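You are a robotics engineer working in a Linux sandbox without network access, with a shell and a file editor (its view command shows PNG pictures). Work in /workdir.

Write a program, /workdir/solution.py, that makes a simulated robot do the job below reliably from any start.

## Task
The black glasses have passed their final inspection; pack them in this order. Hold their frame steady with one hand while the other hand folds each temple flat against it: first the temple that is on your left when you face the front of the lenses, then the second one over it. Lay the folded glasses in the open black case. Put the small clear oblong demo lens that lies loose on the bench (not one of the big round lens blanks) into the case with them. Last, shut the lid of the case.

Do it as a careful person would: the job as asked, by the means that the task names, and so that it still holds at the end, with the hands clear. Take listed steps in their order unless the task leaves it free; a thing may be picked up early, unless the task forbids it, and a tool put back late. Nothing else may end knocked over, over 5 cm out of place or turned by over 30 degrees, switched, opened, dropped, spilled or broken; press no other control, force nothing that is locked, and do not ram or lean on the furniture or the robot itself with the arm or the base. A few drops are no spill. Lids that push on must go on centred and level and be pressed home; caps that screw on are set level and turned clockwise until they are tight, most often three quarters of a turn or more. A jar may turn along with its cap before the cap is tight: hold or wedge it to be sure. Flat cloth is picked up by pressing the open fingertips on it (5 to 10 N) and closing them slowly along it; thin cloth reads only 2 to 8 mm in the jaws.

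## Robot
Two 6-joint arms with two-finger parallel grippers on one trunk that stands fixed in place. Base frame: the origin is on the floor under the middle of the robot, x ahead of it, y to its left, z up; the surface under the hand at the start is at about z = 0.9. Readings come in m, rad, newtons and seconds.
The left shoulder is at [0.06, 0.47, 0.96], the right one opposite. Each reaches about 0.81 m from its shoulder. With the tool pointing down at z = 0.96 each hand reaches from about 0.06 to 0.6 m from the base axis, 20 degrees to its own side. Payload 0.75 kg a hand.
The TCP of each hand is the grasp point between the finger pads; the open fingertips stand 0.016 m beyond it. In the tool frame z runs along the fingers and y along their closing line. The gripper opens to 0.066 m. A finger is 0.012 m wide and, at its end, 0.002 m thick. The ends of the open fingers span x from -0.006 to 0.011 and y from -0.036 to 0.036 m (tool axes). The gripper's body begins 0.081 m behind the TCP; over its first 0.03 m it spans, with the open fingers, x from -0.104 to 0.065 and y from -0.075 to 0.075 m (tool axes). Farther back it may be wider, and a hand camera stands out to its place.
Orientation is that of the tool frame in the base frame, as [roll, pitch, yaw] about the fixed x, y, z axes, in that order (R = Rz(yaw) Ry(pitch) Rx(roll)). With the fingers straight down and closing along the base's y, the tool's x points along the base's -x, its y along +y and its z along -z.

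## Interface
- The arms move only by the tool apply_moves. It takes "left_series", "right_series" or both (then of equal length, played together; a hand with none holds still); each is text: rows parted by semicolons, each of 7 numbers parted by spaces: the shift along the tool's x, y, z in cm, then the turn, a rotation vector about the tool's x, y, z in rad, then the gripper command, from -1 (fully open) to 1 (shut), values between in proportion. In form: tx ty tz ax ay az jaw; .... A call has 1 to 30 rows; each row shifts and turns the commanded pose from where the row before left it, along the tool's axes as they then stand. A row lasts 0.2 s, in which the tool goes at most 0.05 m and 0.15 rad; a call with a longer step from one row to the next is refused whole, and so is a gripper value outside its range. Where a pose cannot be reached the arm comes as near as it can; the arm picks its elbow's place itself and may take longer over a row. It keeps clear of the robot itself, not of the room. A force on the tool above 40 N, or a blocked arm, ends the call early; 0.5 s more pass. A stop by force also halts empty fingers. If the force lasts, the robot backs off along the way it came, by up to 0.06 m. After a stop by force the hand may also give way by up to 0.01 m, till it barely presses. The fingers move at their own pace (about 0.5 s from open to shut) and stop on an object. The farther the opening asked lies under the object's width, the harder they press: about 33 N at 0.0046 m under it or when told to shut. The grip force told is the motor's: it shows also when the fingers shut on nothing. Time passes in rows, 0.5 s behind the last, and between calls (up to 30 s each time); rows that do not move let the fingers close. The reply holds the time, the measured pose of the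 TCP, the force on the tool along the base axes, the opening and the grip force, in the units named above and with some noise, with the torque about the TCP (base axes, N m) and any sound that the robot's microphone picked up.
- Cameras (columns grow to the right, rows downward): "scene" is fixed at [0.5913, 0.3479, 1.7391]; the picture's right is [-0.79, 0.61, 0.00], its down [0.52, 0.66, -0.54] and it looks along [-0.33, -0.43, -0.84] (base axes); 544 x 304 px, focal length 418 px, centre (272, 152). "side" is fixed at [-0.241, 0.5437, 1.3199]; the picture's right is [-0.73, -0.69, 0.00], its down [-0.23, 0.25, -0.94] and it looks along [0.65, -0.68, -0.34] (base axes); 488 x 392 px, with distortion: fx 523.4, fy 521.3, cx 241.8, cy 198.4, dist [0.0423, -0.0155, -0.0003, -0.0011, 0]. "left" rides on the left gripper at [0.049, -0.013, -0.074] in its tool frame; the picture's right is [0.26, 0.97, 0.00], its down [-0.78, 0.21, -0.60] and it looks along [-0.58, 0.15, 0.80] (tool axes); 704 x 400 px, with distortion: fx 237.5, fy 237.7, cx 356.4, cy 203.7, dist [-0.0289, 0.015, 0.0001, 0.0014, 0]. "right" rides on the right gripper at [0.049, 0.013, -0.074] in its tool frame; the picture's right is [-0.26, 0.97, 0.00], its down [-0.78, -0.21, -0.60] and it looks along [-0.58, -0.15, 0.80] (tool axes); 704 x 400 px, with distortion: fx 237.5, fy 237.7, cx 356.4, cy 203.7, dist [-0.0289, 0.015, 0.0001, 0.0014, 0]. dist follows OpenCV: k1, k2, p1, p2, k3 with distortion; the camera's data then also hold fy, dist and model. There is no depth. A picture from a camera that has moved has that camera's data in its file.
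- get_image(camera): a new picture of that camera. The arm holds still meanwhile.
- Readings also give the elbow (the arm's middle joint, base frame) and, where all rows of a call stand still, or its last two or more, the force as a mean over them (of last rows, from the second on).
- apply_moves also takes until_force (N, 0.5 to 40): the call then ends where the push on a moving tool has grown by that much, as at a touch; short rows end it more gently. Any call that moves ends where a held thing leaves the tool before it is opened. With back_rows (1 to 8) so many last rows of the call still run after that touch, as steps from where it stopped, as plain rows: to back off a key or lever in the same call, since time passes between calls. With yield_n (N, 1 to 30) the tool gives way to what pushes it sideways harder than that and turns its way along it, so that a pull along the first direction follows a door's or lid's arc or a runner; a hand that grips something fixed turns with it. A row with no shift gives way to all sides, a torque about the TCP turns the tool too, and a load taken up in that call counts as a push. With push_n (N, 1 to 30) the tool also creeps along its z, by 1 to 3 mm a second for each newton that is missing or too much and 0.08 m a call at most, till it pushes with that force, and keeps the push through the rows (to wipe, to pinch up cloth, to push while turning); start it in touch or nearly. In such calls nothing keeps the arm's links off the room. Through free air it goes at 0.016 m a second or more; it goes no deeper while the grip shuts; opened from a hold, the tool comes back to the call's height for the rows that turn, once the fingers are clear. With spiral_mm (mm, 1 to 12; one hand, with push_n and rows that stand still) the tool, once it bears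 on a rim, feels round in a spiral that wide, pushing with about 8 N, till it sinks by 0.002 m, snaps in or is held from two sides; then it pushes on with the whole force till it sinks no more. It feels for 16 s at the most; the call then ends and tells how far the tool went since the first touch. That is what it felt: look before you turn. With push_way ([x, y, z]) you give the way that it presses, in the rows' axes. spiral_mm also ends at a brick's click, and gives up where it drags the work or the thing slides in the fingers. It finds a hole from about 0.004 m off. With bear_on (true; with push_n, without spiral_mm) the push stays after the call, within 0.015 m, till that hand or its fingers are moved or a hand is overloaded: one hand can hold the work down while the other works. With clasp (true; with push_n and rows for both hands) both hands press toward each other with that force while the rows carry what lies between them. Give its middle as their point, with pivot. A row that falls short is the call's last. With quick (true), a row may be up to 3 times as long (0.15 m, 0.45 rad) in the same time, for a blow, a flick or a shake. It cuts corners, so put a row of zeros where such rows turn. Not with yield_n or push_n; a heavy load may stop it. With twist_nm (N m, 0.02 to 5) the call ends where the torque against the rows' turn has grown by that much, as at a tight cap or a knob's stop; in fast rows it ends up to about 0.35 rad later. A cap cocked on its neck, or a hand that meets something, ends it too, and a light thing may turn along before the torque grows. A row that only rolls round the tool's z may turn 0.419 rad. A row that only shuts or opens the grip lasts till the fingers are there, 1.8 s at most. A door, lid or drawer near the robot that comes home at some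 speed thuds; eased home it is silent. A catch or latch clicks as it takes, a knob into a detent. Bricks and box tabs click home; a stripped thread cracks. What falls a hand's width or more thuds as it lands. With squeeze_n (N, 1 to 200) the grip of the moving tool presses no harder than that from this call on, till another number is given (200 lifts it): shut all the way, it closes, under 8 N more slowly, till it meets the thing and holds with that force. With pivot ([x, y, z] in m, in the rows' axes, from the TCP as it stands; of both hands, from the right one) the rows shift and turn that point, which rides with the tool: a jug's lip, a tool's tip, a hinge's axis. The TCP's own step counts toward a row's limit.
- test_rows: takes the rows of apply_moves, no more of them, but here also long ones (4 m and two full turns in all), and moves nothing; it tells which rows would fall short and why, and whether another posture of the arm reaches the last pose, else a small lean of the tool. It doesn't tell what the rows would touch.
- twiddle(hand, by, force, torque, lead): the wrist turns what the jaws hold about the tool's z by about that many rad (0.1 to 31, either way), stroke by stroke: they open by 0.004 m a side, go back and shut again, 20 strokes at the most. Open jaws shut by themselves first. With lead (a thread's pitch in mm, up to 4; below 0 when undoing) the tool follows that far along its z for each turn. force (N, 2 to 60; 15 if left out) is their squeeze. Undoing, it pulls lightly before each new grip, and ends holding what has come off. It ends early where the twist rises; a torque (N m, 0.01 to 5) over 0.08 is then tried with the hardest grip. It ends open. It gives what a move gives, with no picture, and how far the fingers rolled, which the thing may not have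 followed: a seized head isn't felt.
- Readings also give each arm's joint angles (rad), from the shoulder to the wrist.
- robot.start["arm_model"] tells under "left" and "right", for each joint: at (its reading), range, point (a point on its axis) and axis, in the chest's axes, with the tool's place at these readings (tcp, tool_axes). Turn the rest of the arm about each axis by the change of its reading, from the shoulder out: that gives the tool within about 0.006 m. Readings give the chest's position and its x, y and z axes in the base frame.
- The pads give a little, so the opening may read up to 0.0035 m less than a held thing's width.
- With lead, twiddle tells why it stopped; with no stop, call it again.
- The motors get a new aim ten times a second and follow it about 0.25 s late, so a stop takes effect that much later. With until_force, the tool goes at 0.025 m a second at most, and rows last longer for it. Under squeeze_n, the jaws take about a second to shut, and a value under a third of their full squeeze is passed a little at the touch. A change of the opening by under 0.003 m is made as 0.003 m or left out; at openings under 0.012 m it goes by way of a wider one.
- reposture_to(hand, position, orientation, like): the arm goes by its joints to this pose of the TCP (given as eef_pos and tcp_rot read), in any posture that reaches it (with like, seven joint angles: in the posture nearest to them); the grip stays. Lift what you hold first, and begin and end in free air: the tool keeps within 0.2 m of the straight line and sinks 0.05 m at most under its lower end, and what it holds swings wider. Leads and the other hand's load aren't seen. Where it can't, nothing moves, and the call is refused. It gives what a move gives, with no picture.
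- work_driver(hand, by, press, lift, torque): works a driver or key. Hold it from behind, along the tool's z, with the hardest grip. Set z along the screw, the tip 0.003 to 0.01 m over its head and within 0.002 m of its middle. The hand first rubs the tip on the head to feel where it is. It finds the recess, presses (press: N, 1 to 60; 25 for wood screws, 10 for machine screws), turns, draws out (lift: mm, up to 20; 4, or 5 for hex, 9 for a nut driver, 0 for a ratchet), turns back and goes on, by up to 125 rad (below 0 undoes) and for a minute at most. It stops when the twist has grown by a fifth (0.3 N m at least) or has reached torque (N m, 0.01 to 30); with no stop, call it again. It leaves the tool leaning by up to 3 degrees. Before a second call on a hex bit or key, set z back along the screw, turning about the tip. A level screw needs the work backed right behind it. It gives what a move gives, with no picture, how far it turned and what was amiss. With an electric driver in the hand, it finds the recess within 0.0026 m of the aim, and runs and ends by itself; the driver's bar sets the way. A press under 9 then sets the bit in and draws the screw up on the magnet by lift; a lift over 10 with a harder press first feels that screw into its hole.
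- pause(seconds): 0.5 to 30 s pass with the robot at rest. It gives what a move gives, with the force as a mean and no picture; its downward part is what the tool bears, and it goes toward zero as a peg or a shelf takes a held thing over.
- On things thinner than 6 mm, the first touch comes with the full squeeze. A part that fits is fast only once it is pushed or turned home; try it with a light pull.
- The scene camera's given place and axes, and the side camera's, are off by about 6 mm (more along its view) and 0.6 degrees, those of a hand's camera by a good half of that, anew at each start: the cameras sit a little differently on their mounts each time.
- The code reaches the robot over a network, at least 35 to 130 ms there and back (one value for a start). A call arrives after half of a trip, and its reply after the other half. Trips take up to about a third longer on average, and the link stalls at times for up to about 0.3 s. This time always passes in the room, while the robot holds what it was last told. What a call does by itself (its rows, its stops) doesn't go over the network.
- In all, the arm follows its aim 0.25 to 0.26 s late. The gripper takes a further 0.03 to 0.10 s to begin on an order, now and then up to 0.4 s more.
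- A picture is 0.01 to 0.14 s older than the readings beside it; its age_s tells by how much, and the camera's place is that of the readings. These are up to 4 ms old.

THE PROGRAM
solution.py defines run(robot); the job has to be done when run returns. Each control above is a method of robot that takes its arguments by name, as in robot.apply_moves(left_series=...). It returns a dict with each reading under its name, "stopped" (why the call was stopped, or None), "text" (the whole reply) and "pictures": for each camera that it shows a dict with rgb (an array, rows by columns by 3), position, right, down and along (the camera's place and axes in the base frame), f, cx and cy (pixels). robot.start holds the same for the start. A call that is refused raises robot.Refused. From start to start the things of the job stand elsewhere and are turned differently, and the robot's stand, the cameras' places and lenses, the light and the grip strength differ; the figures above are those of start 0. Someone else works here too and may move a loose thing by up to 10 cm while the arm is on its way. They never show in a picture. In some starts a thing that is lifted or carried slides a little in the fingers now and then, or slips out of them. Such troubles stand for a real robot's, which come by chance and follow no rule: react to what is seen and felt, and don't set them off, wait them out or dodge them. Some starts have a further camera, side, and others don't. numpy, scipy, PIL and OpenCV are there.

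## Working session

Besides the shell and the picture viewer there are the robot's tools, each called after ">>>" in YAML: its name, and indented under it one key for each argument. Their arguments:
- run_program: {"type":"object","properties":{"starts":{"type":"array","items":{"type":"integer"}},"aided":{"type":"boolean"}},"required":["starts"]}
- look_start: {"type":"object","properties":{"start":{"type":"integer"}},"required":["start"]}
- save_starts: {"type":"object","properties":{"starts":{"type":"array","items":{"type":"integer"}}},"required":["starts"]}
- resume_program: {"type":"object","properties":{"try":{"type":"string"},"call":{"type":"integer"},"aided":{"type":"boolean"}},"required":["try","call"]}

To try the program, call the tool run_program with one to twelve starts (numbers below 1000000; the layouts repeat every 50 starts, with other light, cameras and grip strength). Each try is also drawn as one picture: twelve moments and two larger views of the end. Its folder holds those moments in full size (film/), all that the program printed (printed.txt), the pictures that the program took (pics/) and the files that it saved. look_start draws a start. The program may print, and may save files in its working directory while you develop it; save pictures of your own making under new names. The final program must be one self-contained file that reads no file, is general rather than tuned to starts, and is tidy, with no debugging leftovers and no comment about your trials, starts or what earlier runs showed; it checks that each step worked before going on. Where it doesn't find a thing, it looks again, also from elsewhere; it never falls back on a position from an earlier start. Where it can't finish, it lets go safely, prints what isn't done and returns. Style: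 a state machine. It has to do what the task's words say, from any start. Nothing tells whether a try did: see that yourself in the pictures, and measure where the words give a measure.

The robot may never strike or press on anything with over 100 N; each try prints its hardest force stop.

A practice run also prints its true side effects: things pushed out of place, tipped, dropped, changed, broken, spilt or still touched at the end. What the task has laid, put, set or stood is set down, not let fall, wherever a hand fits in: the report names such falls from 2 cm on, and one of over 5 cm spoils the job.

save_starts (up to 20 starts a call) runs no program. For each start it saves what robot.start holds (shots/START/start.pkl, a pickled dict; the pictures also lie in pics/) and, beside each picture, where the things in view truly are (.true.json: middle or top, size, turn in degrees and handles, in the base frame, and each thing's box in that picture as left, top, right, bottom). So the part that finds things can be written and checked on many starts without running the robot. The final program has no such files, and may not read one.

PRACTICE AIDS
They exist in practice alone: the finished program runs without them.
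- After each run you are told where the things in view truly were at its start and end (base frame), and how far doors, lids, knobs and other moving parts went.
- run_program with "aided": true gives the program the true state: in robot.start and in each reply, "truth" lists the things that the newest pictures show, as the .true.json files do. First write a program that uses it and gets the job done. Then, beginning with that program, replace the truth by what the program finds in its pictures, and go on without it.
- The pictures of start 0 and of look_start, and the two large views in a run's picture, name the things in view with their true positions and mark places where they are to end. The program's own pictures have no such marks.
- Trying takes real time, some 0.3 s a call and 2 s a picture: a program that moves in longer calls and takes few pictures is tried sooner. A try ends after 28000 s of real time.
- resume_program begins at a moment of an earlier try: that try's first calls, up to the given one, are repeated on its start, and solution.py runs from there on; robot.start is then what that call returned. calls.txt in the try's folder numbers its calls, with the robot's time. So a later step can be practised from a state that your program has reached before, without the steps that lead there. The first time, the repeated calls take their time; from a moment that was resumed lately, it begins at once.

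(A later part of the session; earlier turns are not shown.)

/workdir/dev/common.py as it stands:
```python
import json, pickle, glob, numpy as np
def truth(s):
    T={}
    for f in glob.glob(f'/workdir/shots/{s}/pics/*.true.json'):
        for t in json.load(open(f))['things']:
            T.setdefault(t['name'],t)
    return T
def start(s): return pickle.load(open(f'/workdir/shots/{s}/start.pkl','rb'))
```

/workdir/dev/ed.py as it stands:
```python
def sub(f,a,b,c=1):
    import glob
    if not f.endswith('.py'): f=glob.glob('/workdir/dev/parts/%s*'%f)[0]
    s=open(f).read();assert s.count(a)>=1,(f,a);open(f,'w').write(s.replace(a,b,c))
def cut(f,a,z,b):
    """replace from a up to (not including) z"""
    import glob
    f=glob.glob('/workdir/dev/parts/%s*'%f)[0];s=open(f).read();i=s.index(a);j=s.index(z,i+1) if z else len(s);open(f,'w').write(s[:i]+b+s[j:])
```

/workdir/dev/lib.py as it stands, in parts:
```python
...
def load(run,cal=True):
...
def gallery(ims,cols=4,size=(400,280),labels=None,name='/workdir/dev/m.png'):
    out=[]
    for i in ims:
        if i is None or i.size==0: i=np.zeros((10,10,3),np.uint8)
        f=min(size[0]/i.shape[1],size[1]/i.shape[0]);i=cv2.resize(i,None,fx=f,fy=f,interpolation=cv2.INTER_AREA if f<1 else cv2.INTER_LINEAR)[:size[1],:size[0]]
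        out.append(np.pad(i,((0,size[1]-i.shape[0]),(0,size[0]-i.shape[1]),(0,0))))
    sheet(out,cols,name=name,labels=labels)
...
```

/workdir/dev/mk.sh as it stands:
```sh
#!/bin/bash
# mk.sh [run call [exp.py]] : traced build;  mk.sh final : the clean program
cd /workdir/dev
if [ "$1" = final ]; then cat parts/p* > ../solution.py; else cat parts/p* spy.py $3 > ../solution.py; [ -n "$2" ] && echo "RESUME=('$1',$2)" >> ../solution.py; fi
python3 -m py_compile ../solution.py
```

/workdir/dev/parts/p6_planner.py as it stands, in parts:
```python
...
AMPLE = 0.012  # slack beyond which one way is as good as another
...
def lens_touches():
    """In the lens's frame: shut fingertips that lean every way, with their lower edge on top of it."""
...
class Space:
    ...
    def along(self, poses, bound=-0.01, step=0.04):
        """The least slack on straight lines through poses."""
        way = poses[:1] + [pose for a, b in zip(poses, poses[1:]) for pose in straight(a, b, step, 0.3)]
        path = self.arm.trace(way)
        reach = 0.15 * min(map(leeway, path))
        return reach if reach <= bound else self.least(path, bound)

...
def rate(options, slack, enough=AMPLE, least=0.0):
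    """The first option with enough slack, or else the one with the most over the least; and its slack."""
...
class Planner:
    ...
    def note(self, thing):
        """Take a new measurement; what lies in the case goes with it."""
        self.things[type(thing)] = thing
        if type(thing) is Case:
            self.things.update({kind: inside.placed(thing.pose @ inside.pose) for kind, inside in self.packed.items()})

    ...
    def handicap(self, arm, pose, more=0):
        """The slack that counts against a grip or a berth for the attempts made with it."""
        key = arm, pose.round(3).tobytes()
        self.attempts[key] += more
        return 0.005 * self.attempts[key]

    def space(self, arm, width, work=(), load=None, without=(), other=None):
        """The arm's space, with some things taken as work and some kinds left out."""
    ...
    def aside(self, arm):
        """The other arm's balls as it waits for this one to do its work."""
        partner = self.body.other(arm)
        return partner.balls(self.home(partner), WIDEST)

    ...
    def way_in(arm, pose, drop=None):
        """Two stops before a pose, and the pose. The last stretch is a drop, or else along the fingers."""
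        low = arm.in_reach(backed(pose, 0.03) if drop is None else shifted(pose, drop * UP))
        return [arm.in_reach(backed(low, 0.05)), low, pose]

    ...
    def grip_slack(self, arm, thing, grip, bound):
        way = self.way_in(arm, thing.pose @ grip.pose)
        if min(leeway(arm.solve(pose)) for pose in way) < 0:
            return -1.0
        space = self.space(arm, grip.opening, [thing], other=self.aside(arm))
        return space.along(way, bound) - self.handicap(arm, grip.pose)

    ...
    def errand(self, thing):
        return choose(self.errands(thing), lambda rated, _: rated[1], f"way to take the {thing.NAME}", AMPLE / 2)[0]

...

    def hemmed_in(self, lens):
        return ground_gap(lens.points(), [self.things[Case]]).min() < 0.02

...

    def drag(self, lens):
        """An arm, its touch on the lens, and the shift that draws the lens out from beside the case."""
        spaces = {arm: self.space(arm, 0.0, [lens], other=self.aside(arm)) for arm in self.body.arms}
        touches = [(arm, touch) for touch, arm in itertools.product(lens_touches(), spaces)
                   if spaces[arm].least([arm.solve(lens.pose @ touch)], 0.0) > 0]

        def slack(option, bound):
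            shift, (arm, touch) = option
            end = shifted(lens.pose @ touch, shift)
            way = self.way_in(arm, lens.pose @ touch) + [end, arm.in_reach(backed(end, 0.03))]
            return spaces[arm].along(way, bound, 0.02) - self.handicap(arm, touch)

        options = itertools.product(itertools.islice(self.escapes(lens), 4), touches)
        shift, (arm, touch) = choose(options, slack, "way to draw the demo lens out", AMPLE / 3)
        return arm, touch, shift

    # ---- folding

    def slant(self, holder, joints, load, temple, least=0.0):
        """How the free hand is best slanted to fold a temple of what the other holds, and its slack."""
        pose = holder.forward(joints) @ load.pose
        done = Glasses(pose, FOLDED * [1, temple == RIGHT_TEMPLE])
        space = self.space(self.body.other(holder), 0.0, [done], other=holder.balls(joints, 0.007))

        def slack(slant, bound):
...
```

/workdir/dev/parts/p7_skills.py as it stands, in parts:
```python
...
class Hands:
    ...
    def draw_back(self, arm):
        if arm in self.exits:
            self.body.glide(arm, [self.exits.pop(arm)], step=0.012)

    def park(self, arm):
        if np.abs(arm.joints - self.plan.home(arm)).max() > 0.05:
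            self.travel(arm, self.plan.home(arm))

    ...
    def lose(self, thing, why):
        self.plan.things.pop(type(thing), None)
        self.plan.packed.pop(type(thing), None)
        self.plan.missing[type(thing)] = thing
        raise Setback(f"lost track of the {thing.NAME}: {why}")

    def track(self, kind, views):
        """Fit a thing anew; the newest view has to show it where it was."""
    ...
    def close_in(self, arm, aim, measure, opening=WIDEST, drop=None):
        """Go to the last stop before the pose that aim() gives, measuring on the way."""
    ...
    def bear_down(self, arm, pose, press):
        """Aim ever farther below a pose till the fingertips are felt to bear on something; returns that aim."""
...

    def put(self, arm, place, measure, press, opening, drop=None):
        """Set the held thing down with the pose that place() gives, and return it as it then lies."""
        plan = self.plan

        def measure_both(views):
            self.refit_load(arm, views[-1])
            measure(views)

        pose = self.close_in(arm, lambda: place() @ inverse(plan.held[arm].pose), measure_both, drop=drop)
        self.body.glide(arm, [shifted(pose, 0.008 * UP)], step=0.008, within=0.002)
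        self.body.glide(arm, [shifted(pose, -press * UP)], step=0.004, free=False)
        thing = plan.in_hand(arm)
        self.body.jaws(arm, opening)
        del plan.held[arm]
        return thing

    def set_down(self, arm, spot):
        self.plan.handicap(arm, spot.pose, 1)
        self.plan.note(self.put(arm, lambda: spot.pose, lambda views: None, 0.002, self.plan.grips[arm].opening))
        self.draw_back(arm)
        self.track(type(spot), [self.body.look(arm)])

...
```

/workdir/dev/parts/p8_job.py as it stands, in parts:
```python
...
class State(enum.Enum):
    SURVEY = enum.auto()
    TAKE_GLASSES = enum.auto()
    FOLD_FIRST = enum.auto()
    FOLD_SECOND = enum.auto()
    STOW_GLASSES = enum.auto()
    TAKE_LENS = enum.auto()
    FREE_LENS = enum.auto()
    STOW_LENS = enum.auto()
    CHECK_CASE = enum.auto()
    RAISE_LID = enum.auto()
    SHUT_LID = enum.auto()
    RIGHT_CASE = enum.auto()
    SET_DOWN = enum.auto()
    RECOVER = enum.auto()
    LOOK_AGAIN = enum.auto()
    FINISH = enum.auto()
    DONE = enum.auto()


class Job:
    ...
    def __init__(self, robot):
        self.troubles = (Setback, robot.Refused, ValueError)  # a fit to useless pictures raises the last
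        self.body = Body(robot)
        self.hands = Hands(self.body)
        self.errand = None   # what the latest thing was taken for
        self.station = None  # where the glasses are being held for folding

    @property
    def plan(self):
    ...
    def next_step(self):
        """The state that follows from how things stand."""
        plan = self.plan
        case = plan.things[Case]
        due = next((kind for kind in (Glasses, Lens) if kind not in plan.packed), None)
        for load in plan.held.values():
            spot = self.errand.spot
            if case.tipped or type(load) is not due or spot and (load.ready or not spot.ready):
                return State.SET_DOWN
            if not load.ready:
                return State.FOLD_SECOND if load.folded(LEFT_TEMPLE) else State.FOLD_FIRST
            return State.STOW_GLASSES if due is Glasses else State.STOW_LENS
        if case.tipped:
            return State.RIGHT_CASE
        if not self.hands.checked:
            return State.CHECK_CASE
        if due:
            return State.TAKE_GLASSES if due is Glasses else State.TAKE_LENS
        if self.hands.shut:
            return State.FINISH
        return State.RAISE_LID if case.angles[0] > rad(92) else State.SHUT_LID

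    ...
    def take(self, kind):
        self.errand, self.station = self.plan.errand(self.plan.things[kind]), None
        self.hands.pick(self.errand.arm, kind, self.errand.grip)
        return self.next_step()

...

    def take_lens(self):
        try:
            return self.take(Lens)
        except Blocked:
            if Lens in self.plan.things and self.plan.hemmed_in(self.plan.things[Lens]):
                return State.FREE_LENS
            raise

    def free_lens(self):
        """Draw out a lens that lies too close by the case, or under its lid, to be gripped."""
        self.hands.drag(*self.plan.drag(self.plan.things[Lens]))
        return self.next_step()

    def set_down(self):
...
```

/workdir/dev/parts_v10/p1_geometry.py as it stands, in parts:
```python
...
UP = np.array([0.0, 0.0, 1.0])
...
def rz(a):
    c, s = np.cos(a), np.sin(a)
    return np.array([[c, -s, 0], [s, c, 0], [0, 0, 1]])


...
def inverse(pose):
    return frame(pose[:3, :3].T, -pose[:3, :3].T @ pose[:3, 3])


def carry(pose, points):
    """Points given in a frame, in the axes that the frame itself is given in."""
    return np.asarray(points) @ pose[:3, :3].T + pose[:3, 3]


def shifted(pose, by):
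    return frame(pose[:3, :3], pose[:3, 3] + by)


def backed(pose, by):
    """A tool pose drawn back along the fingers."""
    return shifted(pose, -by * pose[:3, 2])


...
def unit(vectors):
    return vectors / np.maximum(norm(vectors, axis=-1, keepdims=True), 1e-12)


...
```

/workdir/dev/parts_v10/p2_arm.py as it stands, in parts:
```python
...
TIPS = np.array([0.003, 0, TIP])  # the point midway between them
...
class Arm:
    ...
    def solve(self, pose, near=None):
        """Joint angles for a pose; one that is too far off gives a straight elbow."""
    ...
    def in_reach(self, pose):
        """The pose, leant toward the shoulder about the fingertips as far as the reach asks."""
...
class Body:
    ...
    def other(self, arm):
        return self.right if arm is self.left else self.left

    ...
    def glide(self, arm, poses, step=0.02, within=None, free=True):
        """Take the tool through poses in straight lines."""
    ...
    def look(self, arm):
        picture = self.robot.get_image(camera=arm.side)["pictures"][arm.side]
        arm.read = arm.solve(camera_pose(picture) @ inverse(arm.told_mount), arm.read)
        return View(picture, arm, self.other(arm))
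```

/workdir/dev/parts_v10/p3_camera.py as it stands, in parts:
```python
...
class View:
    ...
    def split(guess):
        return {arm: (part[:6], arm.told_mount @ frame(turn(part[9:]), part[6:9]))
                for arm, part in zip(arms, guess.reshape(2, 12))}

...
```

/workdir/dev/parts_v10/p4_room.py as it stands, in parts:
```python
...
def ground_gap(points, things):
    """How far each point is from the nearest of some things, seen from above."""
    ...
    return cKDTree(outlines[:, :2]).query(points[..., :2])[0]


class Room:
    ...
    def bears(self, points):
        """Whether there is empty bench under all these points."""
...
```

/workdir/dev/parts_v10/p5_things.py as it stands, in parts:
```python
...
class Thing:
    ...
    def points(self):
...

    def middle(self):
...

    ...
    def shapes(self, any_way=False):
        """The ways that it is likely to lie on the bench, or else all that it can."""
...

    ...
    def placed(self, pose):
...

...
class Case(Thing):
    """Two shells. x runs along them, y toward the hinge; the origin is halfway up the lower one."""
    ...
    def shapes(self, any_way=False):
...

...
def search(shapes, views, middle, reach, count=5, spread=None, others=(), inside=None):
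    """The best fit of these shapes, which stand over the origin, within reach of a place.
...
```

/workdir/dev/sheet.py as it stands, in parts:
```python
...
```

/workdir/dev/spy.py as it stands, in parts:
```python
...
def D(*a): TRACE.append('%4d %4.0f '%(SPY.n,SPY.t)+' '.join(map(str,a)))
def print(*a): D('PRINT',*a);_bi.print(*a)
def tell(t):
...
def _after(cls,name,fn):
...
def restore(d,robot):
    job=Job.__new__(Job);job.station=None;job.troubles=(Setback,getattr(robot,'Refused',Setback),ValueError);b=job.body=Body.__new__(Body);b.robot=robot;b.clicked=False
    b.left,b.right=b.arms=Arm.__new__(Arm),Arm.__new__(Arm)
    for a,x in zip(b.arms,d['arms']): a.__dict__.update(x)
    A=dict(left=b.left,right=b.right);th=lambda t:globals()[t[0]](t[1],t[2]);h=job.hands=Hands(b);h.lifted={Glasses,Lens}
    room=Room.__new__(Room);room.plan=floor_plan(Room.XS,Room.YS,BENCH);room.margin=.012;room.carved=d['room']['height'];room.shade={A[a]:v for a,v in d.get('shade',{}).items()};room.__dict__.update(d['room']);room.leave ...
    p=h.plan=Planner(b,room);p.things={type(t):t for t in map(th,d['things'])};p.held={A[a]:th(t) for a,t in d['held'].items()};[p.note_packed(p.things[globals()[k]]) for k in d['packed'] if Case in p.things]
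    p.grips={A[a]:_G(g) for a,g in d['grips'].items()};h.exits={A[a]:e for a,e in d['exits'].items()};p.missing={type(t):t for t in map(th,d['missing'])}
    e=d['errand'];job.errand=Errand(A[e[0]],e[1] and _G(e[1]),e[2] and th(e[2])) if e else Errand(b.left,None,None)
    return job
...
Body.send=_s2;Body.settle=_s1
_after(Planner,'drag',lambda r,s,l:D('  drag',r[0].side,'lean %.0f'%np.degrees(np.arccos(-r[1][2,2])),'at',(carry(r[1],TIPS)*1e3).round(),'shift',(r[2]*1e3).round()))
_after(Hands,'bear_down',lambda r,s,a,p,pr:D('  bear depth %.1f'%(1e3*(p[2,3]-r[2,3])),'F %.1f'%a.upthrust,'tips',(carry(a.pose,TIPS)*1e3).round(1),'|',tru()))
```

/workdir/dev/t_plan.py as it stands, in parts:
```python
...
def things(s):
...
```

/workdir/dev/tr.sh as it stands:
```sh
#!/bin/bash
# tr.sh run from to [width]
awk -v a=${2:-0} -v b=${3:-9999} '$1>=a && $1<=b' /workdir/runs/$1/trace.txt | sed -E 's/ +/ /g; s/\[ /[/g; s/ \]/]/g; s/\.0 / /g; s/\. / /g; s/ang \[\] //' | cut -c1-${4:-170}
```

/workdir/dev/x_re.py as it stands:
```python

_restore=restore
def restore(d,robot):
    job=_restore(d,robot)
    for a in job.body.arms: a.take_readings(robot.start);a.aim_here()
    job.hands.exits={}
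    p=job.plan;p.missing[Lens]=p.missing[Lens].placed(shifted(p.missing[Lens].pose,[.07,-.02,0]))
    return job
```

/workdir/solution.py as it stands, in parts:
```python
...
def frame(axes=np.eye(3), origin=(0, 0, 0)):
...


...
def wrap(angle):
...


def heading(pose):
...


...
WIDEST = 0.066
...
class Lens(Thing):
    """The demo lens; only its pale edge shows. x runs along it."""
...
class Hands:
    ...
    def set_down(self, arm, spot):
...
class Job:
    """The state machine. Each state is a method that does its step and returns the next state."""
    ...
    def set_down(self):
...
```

```bash
cd /workdir/dev; cat > v_dr.py <<'E'
from lib import *
L=pickle.load(open('/workdir/runs/049_start1191/log.pkl','rb'))
fs=sorted([f for f in glob.glob('/workdir/runs/049_start1191/pics/*_left.png')],key=lambda f:int(os.path.basename(f).split('_')[0]))
V=[v for v in L['views'] if v['side']=='left'];fs=fs[-len(V):]
ims=[];lab=[]
for n in (200,254,281,310,340,377):
    k=[i for i,v in enumerate(V) if v['n']==n][0]
    for j in (k,k+1):
        ims.append(cv2.imread(fs[j])[70:230,250:530,::-1]);lab.append(str(V[j]['n']))
gallery(ims,4,(400,230),lab)
for e in L['log']:
    if 336<=e[0]<=343 and e[1]=='apply_moves': print(e[0],e[3]['left_eef_pos'],e[3]['left_force'])
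E
python3 v_dr.py
```

```text
336 [0.3151, 0.0267, 0.9196] [-0.3, -2.5, 7.2]
337 [0.3154, 0.0266, 0.9197] [-6.8, 12.5, 0.2]
338 [0.3158, 0.0255, 0.9195] [0.8, -1.5, 2.2]
339 [0.3153, 0.0254, 0.9194] [-1.2, 0.5, 7.8]
341 [0.3135, 0.0616, 0.9168] [2.9, -14.0, 0.7]
343 [0.2984, 0.0704, 0.9421] [6.3, -13.7, -2.4]
```

View /workdir/dev/m.png

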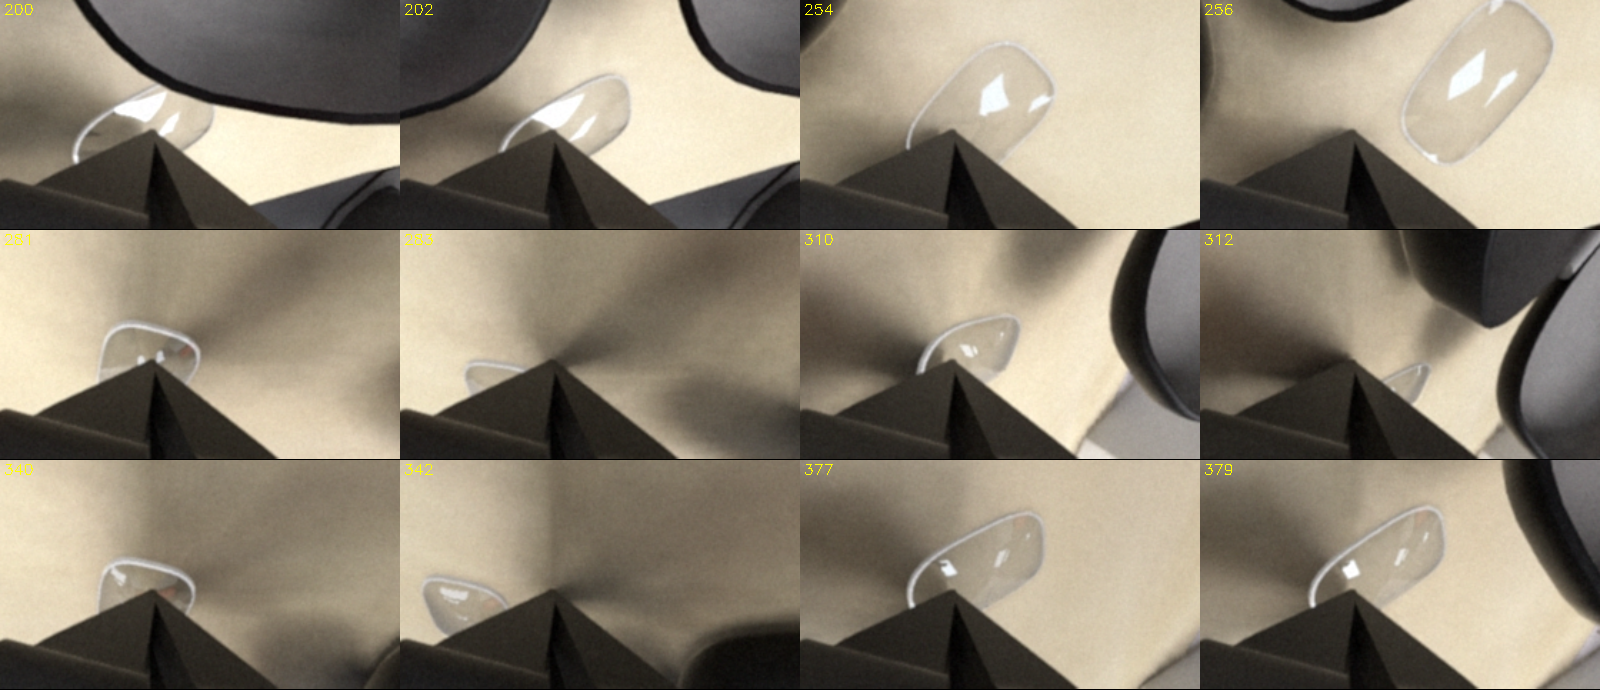

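```bash
cd /workdir/dev; cat > v_47.py <<'E'
from lib import *
L=pickle.load(open('/workdir/runs/047_start1191/log.pkl','rb'))
for e in L['log']:
    if 250<=e[0]<=263: 
        T=e[4];print(e[0],e[1][:5],e[3].get('left_eef_pos'),e[3].get('left_gripper_width'),e[3].get('left_force'),T['black case lid']['now'],T['glasses case']['centre'][:2],T['demo lens']['centre'])
job=restore(pickle.load(open('/workdir/runs/047_start1191/state_247.pkl','rb')),None);p=job.plan;l=p.things[Lens]
e=p.errand(l);print(p.grip_slack(e.arm,l,e.grip,0),ground_gap(l.points(),[p.things[Case]]).min(),carry(inverse(p.things[Case].pose),l.middle()))
fs=sorted([f for f in glob.glob('/workdir/runs/047_start1191/pics/*_left.png')],key=lambda f:int(os.path.basename(f).split('_')[0]))
V=[v for v in L['views'] if v['side']=='left'];fs=fs[-len(V):]
ks=[i for i,v in enumerate(V) if 250<=v['n']<=263]
gallery([cv2.imread(fs[k])[...,::-1] for k in ks],3,(528,300),[str(V[k]['n']) for k in ks])
E
python3 v_47.py
```

```text
250 get_i None None None 138.0 [0.413, 0.141] [0.366, 0.06, 0.902]
251 apply [0.3527, 0.0508, 0.9333] 0.0661 [0.6, -2.4, 6.0] 138.0 [0.413, 0.141] [0.366, 0.06, 0.902]
252 apply [0.3536, 0.0508, 0.935] 0.0661 [9.2, -18.7, -0.8] 138.0 [0.413, 0.141] [0.366, 0.06, 0.902]
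253 get_i None None None 138.0 [0.413, 0.141] [0.366, 0.06, 0.902]
254 apply [0.3603, 0.0576, 0.916] 0.0661 [-0.1, -2.8, 4.5] 138.0 [0.413, 0.141] [0.366, 0.06, 0.902]
255 apply [0.3629, 0.0583, 0.9124] 0.0654 [0.5, -10.7, 16.1] 138.0 [0.413, 0.141] [0.366, 0.06, 0.902]
256 apply [0.3626, 0.0585, 0.9124] 0.0581 [-1.8, -4.9, 14.4] 138.0 [0.413, 0.141] [0.366, 0.06, 0.902]
257 apply [0.3625, 0.0586, 0.9125] 0.0559 [-3.5, -0.9, 14.0] 138.0 [0.413, 0.141] [0.366, 0.06, 0.902]
258 apply [0.3626, 0.0585, 0.9124] 0.054 [-1.8, -5.2, 14.2] 138.0 [0.413, 0.141] [0.366, 0.06, 0.902]
259 apply [0.3627, 0.0586, 0.9125] 0.0513 [-1.9, -4.3, 14.7] 138.0 [0.413, 0.141] [0.366, 0.059, 0.903]
260 apply [0.3628, 0.0586, 0.9125] 0.0505 [-2.9, 0.3, 11.5] 138.0 [0.413, 0.141] [0.367, 0.059, 0.903]
261 apply [0.3629, 0.0585, 0.921] 0.0505 [0.3, 0.4, -7.6] 138.0 [0.413, 0.141] [0.367, 0.059, 0.911]
262 apply [0.3507, 0.0486, 0.9487] 0.0296 [5.6, -10.5, 3.5] 116.8 [0.414, 0.136] [0.339, 0.036, 0.902]
263 get_i None None None 116.8 [0.414, 0.136] [0.339, 0.036, 0.902]
0.0002348970597708215 0.00032731796390714755 [ 0.0616  0.0729 -0.0147]
```

View /workdir/dev/m.png

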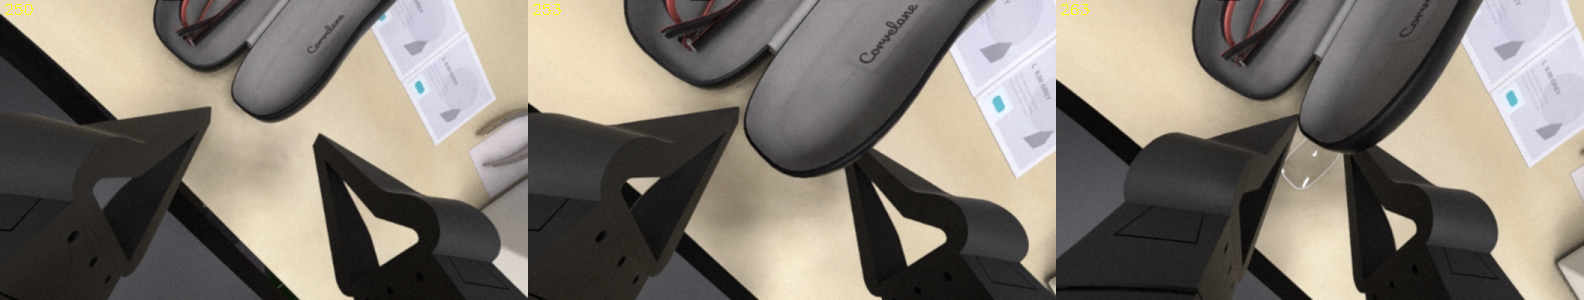

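```bash
cd /workdir/dev; cat > e_drag4.py <<'E'
from ed import *
cut('p6','    def hemmed_in','    # ---- folding','''    # ---- drawing the lens out from beside the case

    def case_gap(self, lens):
        return ground_gap(lens.points(), [self.things[Case]]).min()

    def escapes(self, lens):
        """The shifts that take the lens away from the case and onto open bench, the shortest first."""
        case = self.things[Case]
        shell = carry(case.pose, case.shell(Case.BASE[-1:]))
        away = unit((lens.middle() - shell[np.argmin(norm(shell - lens.middle(), axis=1))]) * [1, 1, 0])
        for far, veer in itertools.product(np.arange(0.03, 0.16, 0.02), rad([0, 30, -30, 60, -60, 85, -85])):
            shift = far * rz(veer) @ away
            moved = lens.placed(shifted(lens.pose, shift))
            if self.room.bears(moved.points()) and self.case_gap(moved) > 0.03:
                yield shift

    def drag(self, lens):
        """A shift that draws the lens out, with the arm and its touch on the lens; None if there is no way."""
        spaces = {arm: self.space(arm, 0.0, [lens], other=self.aside(arm)) for arm in self.body.arms}
        touches = [(arm, touch) for touch, arm in itertools.product(lens_touches(), spaces)
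                   if spaces[arm].slack(arm.solve(lens.pose @ touch)) > 0]
        options = [(shift, *touch) for shift in itertools.islice(self.escapes(lens), 8) for touch in touches]

        def lead(option):
            """Fingertips ahead of the domed lens's middle tend to slide off it."""
            shift, _, touch = option
            return max(round(100 * (carry(lens.pose @ touch, TIPS) - lens.middle()) @ unit(shift)), 0)

        def slack(option, bound):
            shift, arm, touch = option
            end = shifted(lens.pose @ touch, shift)
            way = self.way_in(arm, lens.pose @ touch) + [end, arm.in_reach(backed(end, 0.03))]
            return spaces[arm].along(way, bound, 0.02) - self.handicap(arm, touch)

        return rate(sorted(options, key=lead), slack, AMPLE / 3)[0]

''')
cut('p7','    def drag(self','    def put(self','''    def drag(self, shift, arm, touch):
        """Slide the lens over the bench under the shut fingertips, and see where it has got to."""
        plan = self.plan
        self.park(self.body.other(arm))
        plan.handicap(arm, touch, 1)
        pose = self.close_in(arm, lambda: plan.things[Lens].pose @ touch, lambda views: self.track(Lens, views), 0.0)
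        pressed = shifted(self.bear_down(arm, pose, 0.002), -0.006 * UP)
        try:
            self.body.glide(arm, [pressed, shifted(pressed, shift)], step=0.006, free=False)
        finally:
            self.exits[arm] = arm.in_reach(backed(arm.pose, 0.03))
        self.draw_back(arm)
        before = plan.things[Lens]
        lens = search(before.shapes(), [self.body.look(arm)], (before.middle() + shift / 2)[:2], norm(shift) / 2 + 0.02)
        if not lens.seen:
            self.lose(before, "not seen after it was slid")
        plan.note(lens)

''')
cut('p8','    def take_lens','    def set_down','''    def take_lens(self):
        return self.take(Lens)

    def free_lens(self):
        """Draw out a lens that lies right by the case or under its lid, where a grip would knock the case."""
        drag = self.plan.drag(self.plan.things[Lens]) if self.drags < 4 else None
        if drag is None:
            return State.TAKE_LENS
        self.drags += 1
        self.hands.drag(*drag)
        return self.next_step()

''')
sub('p8','''    TAKE_LENS = enum.auto()
    FREE_LENS = enum.auto()
''','''    FREE_LENS = enum.auto()
    TAKE_LENS = enum.auto()
''')
sub('p8','''        if due:
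            return State.TAKE_GLASSES if due is Glasses else State.TAKE_LENS
''','''        if due is Glasses:
            return State.TAKE_GLASSES
        if due is Lens:
            return State.FREE_LENS if plan.case_gap(plan.things[Lens]) < 0.015 else State.TAKE_LENS
''')
sub('p8','''held for folding
''','''held for folding
        self.drags = 0
''')
s=open('spy.py').read()
s=s.replace("job.station=None;","job.station=None;job.drags=0;")
s=s.replace("lambda r,s,l:D('  drag',r[0].side,'lean %.0f'%np.degrees(np.arccos(-r[1][2,2])),'at',(carry(r[1],TIPS)*1e3).round(),'shift',(r[2]*1e3).round())","lambda r,s,l:r and D('  drag',r[1].side,'lean %.0f'%np.degrees(np.arccos(-r[2][2,2])),'at',(carry(r[2],TIPS)*1e3).round(),'shift',(r[0]*1e3).round())")
s+="_after(Hands,'drag',lambda r,s,*a:D('  dragged',tell(s.plan.things[Lens])))\n"
open('spy.py','w').write(s)
E
PYTHONPATH=. python3 e_drag4.py; ./mk.sh 046_start1191 169 x_re.py
```

```text
(no output)
```

>>> resume_program:
  try: "045_start1191"
  call: 175
  aided: true

```text
start 1191: the program ran to its end; ended at 467 s after 104 calls; force stops 0; side effects: none; picture: runs/050_start1191/film.png
truly, at the start (base frame, m): glasses middle [0.383, -0.04, 0.918], turned -93.0 degrees; left temple middle [0.459, 0.026, 0.907], turned to -0.0 degrees (shut 0.0, open 89.0); right temple middle [0.451, -0.113, 0.907], turned to 0.0 degrees (shut 0.0, open 89.0); black glasses case top [0.414, 0.128, 0.903], turned -156.0 degrees; demo lens middle [0.411, -0.175, 0.902], turned -58.0 degrees; glasses case middle [0.414, 0.127, 0.915], turned -156.0 degrees; black case lid middle [0.446, 0.058, 0.946], turned to 138.0 degrees (shut 0.0, open 138.0); spray button middle [0.57, 0.114, 0.982], slid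 to -0.0 (shut 0.0, open 0.005); lens spray middle [0.57, 0.114, 0.938], turned -90.0 degrees; lens envelope middle [0.547, -0.07, 0.9], turned -91.0 degrees; lens envelope middle [0.548, 0.022, 0.9], turned -92.0 degrees; lid middle [0.656, 0.05, 1.037], turned -82.0 degrees; precision screwdriver middle [0.609, 0.072, 0.904], turned -29.0 degrees; rinse bottle middle [0.656, 0.05, 0.97], turned -82.0 degrees
truly, at the end (base frame, m): black glasses case top [0.413, 0.147, 0.903], turned -169.0 degrees; demo lens middle [0.415, 0.129, 0.91], turned 14.0 degrees; glasses case middle [0.413, 0.145, 0.915], turned -169.0 degrees; black case lid middle [0.413, 0.146, 0.944], turned to 0.2 degrees (shut 0.0, open 138.0); lens cloth middle [0.362, -0.575, 0.901], its own corners [[0.35, -0.501, 0.903], [0.298, -0.615, 0.902], [0.373, -0.647, 0.903], [0.423, -0.534, 0.9]], 97% lying open; order card middle [0.541, -0.467, 1.148], turned -89.0 degrees; used lens block middle [0.434, -0.605, 0.904], turned -90.0 degrees; paper towel middle [0.467, 0.641, 0.902], its own corners [[0.383, 0.753, 0.904], [0.374, 0.535, 0.901], [0.55, 0.527, 0.9], [0.56, 0.746, 0.9]], 100% lying open; spray button middle [0.57, 0.114, 0.982], slid to -0.0 (shut 0.0, open 0.005); lens spray middle [0.57, 0.114, 0.938], turned -90.0 degrees
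truly, parts that move: left temple turns from 0 (shut) to 89 (open) degrees: -0 at the start, -0 to 89 on the way, 89 at the end; right temple turns from 0 (shut) to 89 (open) degrees: 0 at the start, 0 to 85.2 on the way, 85.2 at the end; black case lid turns from 0 (shut) to 138 (open) degrees: 138 at the start, 0.2 to 138 on the way, 0.2 at the end; spray button slides from 0 (shut) to 5 (open) mm: -0 at the start, -0 to -0 on the way, -0 at the end; pliers handle turns from 0 (shut) to 30 (open) degrees: 0 at the start, 0 to 0 on the way, 0 at the end
The glasses and the lens are packed, and the case is shut.
```

```bash
cd /workdir/dev; ./tr.sh 050_start1191 195 290 165 | grep -v "load\|track Case" | sed 's/sses.*lens/lens/' | head -32
```

```text
 200 349 found Lens [372.2 64.1 901.7] rot [-0.2 -0 -52.3] sup 0.89/206
 200 349 FREE_LENS cpu 4 | lens [370 61 902] y-53 t0 case [413 141 915] y-169 t0 b 138.0
 200 349 drag right lean 45 at [12 3 7.] shift [-47 -77 0.]
 202 353 track Lens [371.2 62.5 902.8] rot [-0 0.2 -52.7] sup 0.60/80 newest 0.60/80
 204 354 track Lens [371.2 62.2 903.6] rot [0.1 0.5 -52.5] sup 0.50/142 newest 0.35/62
 209 360 bear depth 6.2 F 9.6 tips [382.1 56.2 910.2] | lens [371 63 902] y-53 t0 case [413 141 915] y-169 t0 b 138.0
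 212 366 dragged Lens [327.4 -11.1 903.5] rot [0.1 -0 125.3] sup 0.78/64
 212 366 TAKE_LENS cpu 4 | lens [326 -12 902] y-56 t0 case [413 141 915] y-169 t0 b 138.0
 212 366 errand left lean 10 
 215 377 track Lens [325.7 -9.1 903.7] rot [0.1 0 124.3] sup 0.77/80 newest 0.77/80
 217 378 track Lens [325.5 -9 903.8] rot [-0 -0 124.1] sup 0.82/160 newest 0.81/80
 220 382 bear depth 3.5 F 11.2 tips [326.9 -6.3 903.5] | lens [326 -12 902] y-56 t0 case [413 141 915] y-169 t0 b 138.0
 224 387 grasp left 0.0513
 226 389 STOW_LENS cpu 5 | lens [321 -9 941] y-55 t2 case [413 141 915] y-169 t0 b 138.0
 235 401 CHECK_CASE cpu 5 | lens [415 126 910] y14 t18 case [413 141 915] y-169 t0 b 138.0
 241 408 packed Glasses [-1.3 -12.6 6.1] rot [-0.6 1.1 -1.4] ang [89 86.2] 0.47
 241 408 packed Lens [1.5 15 -5.1] rot [-17.9 -0.4 3.1] 0.75
 241 408 RAISE_LID cpu 6 | lens [415 126 910] y14 t18 case [413 141 915] y-169 t0 b 138.0
 241 408 lidgrip goal 76 shift 0.000 phi 24 cant -36
 249 419 grasp left 0.0103
 259 438 lid Case [413.3 147 916.3] rot [1.2 0.5 -169.2] ang [72.9] sup 0.63/466
 259 438 SHUT_LID cpu 8 | lens [415 129 910] y14 t18 case [413 145 915] y-169 t0 b 70.7
 265 452 heard: click
 272 461 lid Case [413.6 146.9 912.3] rot [1.3 -0.7 -169.7] ang [0.] sup 0.00/0
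 272 461 FINISH cpu 11 | lens [415 129 910] y14 t18 case [413 145 915] y-169 t0 b 0.2
 273 467 PRINT The glalens are packed, and the case is shut.
 273 467 END real 174 s, cpu 11 s | lens [415 129 910] y14 t18 case [413 145 915] y-169 t0 b 0.2
```

```bash
cd /workdir/dev; cp -r parts parts_v11; cat > x_hem.py <<'E'

_stow=Job.stow_lens;_DONE=[]
def _hem(job):
    if _DONE: return _stow(job)
    _DONE.append(1);h=job.hands;plan=h.plan;arm=job.errand.arm;c=plan.things[Case];load=plan.held[arm]
    rng=np.random.default_rng(int(abs(c.pose[0,3])*1e6)%9973);held=dict(plan.held)
    for _ in range(3000):
        p=np.array([rng.uniform(-.12,.12),rng.uniform(-.07,.12),0]);w=carry(c.pose,p)
        l=Lens(frame(rz(rng.uniform(0,6.28)),[w[0],w[1],.9025]));q=carry(inverse(c.pose),l.points());rim=(Case.RIM*[.98,.95]).astype(np.float32)
        if max(cv2.pointPolygonTest(rim,(float(x),float(y)),True) for x,y,_ in q)>0 or plan.case_gap(l)>.004 or not plan.room.bears(l.points()): continue
        plan.held={};d=plan.drag(l);plan.held=held
        if d is None or norm(d[0])>.1: continue
        spot=l.placed(shifted(l.pose,d[0]))
        if plan.space(arm,WIDEST,[spot],other=plan.aside(arm)).along(plan.way_in(arm,spot.pose@inverse(load.pose)))>0.002: break
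    else: D('HEM none');return _stow(job)
    D('HEM target',(p*1e3).round(),'yaw %.0f'%np.degrees(wrap(heading(l.pose)-heading(c.pose))))
    h.set_down(arm,spot);h.drag(l.middle()*[1,1,0]-plan.things[Lens].middle()*[1,1,0],d[1],d[2]);plan.attempts.clear()
    h.lose(plan.things[Lens],'HEM done')
Job.stow_lens=_hem
Job.raise_lid=lambda j:State.FINISH
E
./mk.sh; cat x_hem.py >> ../solution.py
```

```text
(no output)
```

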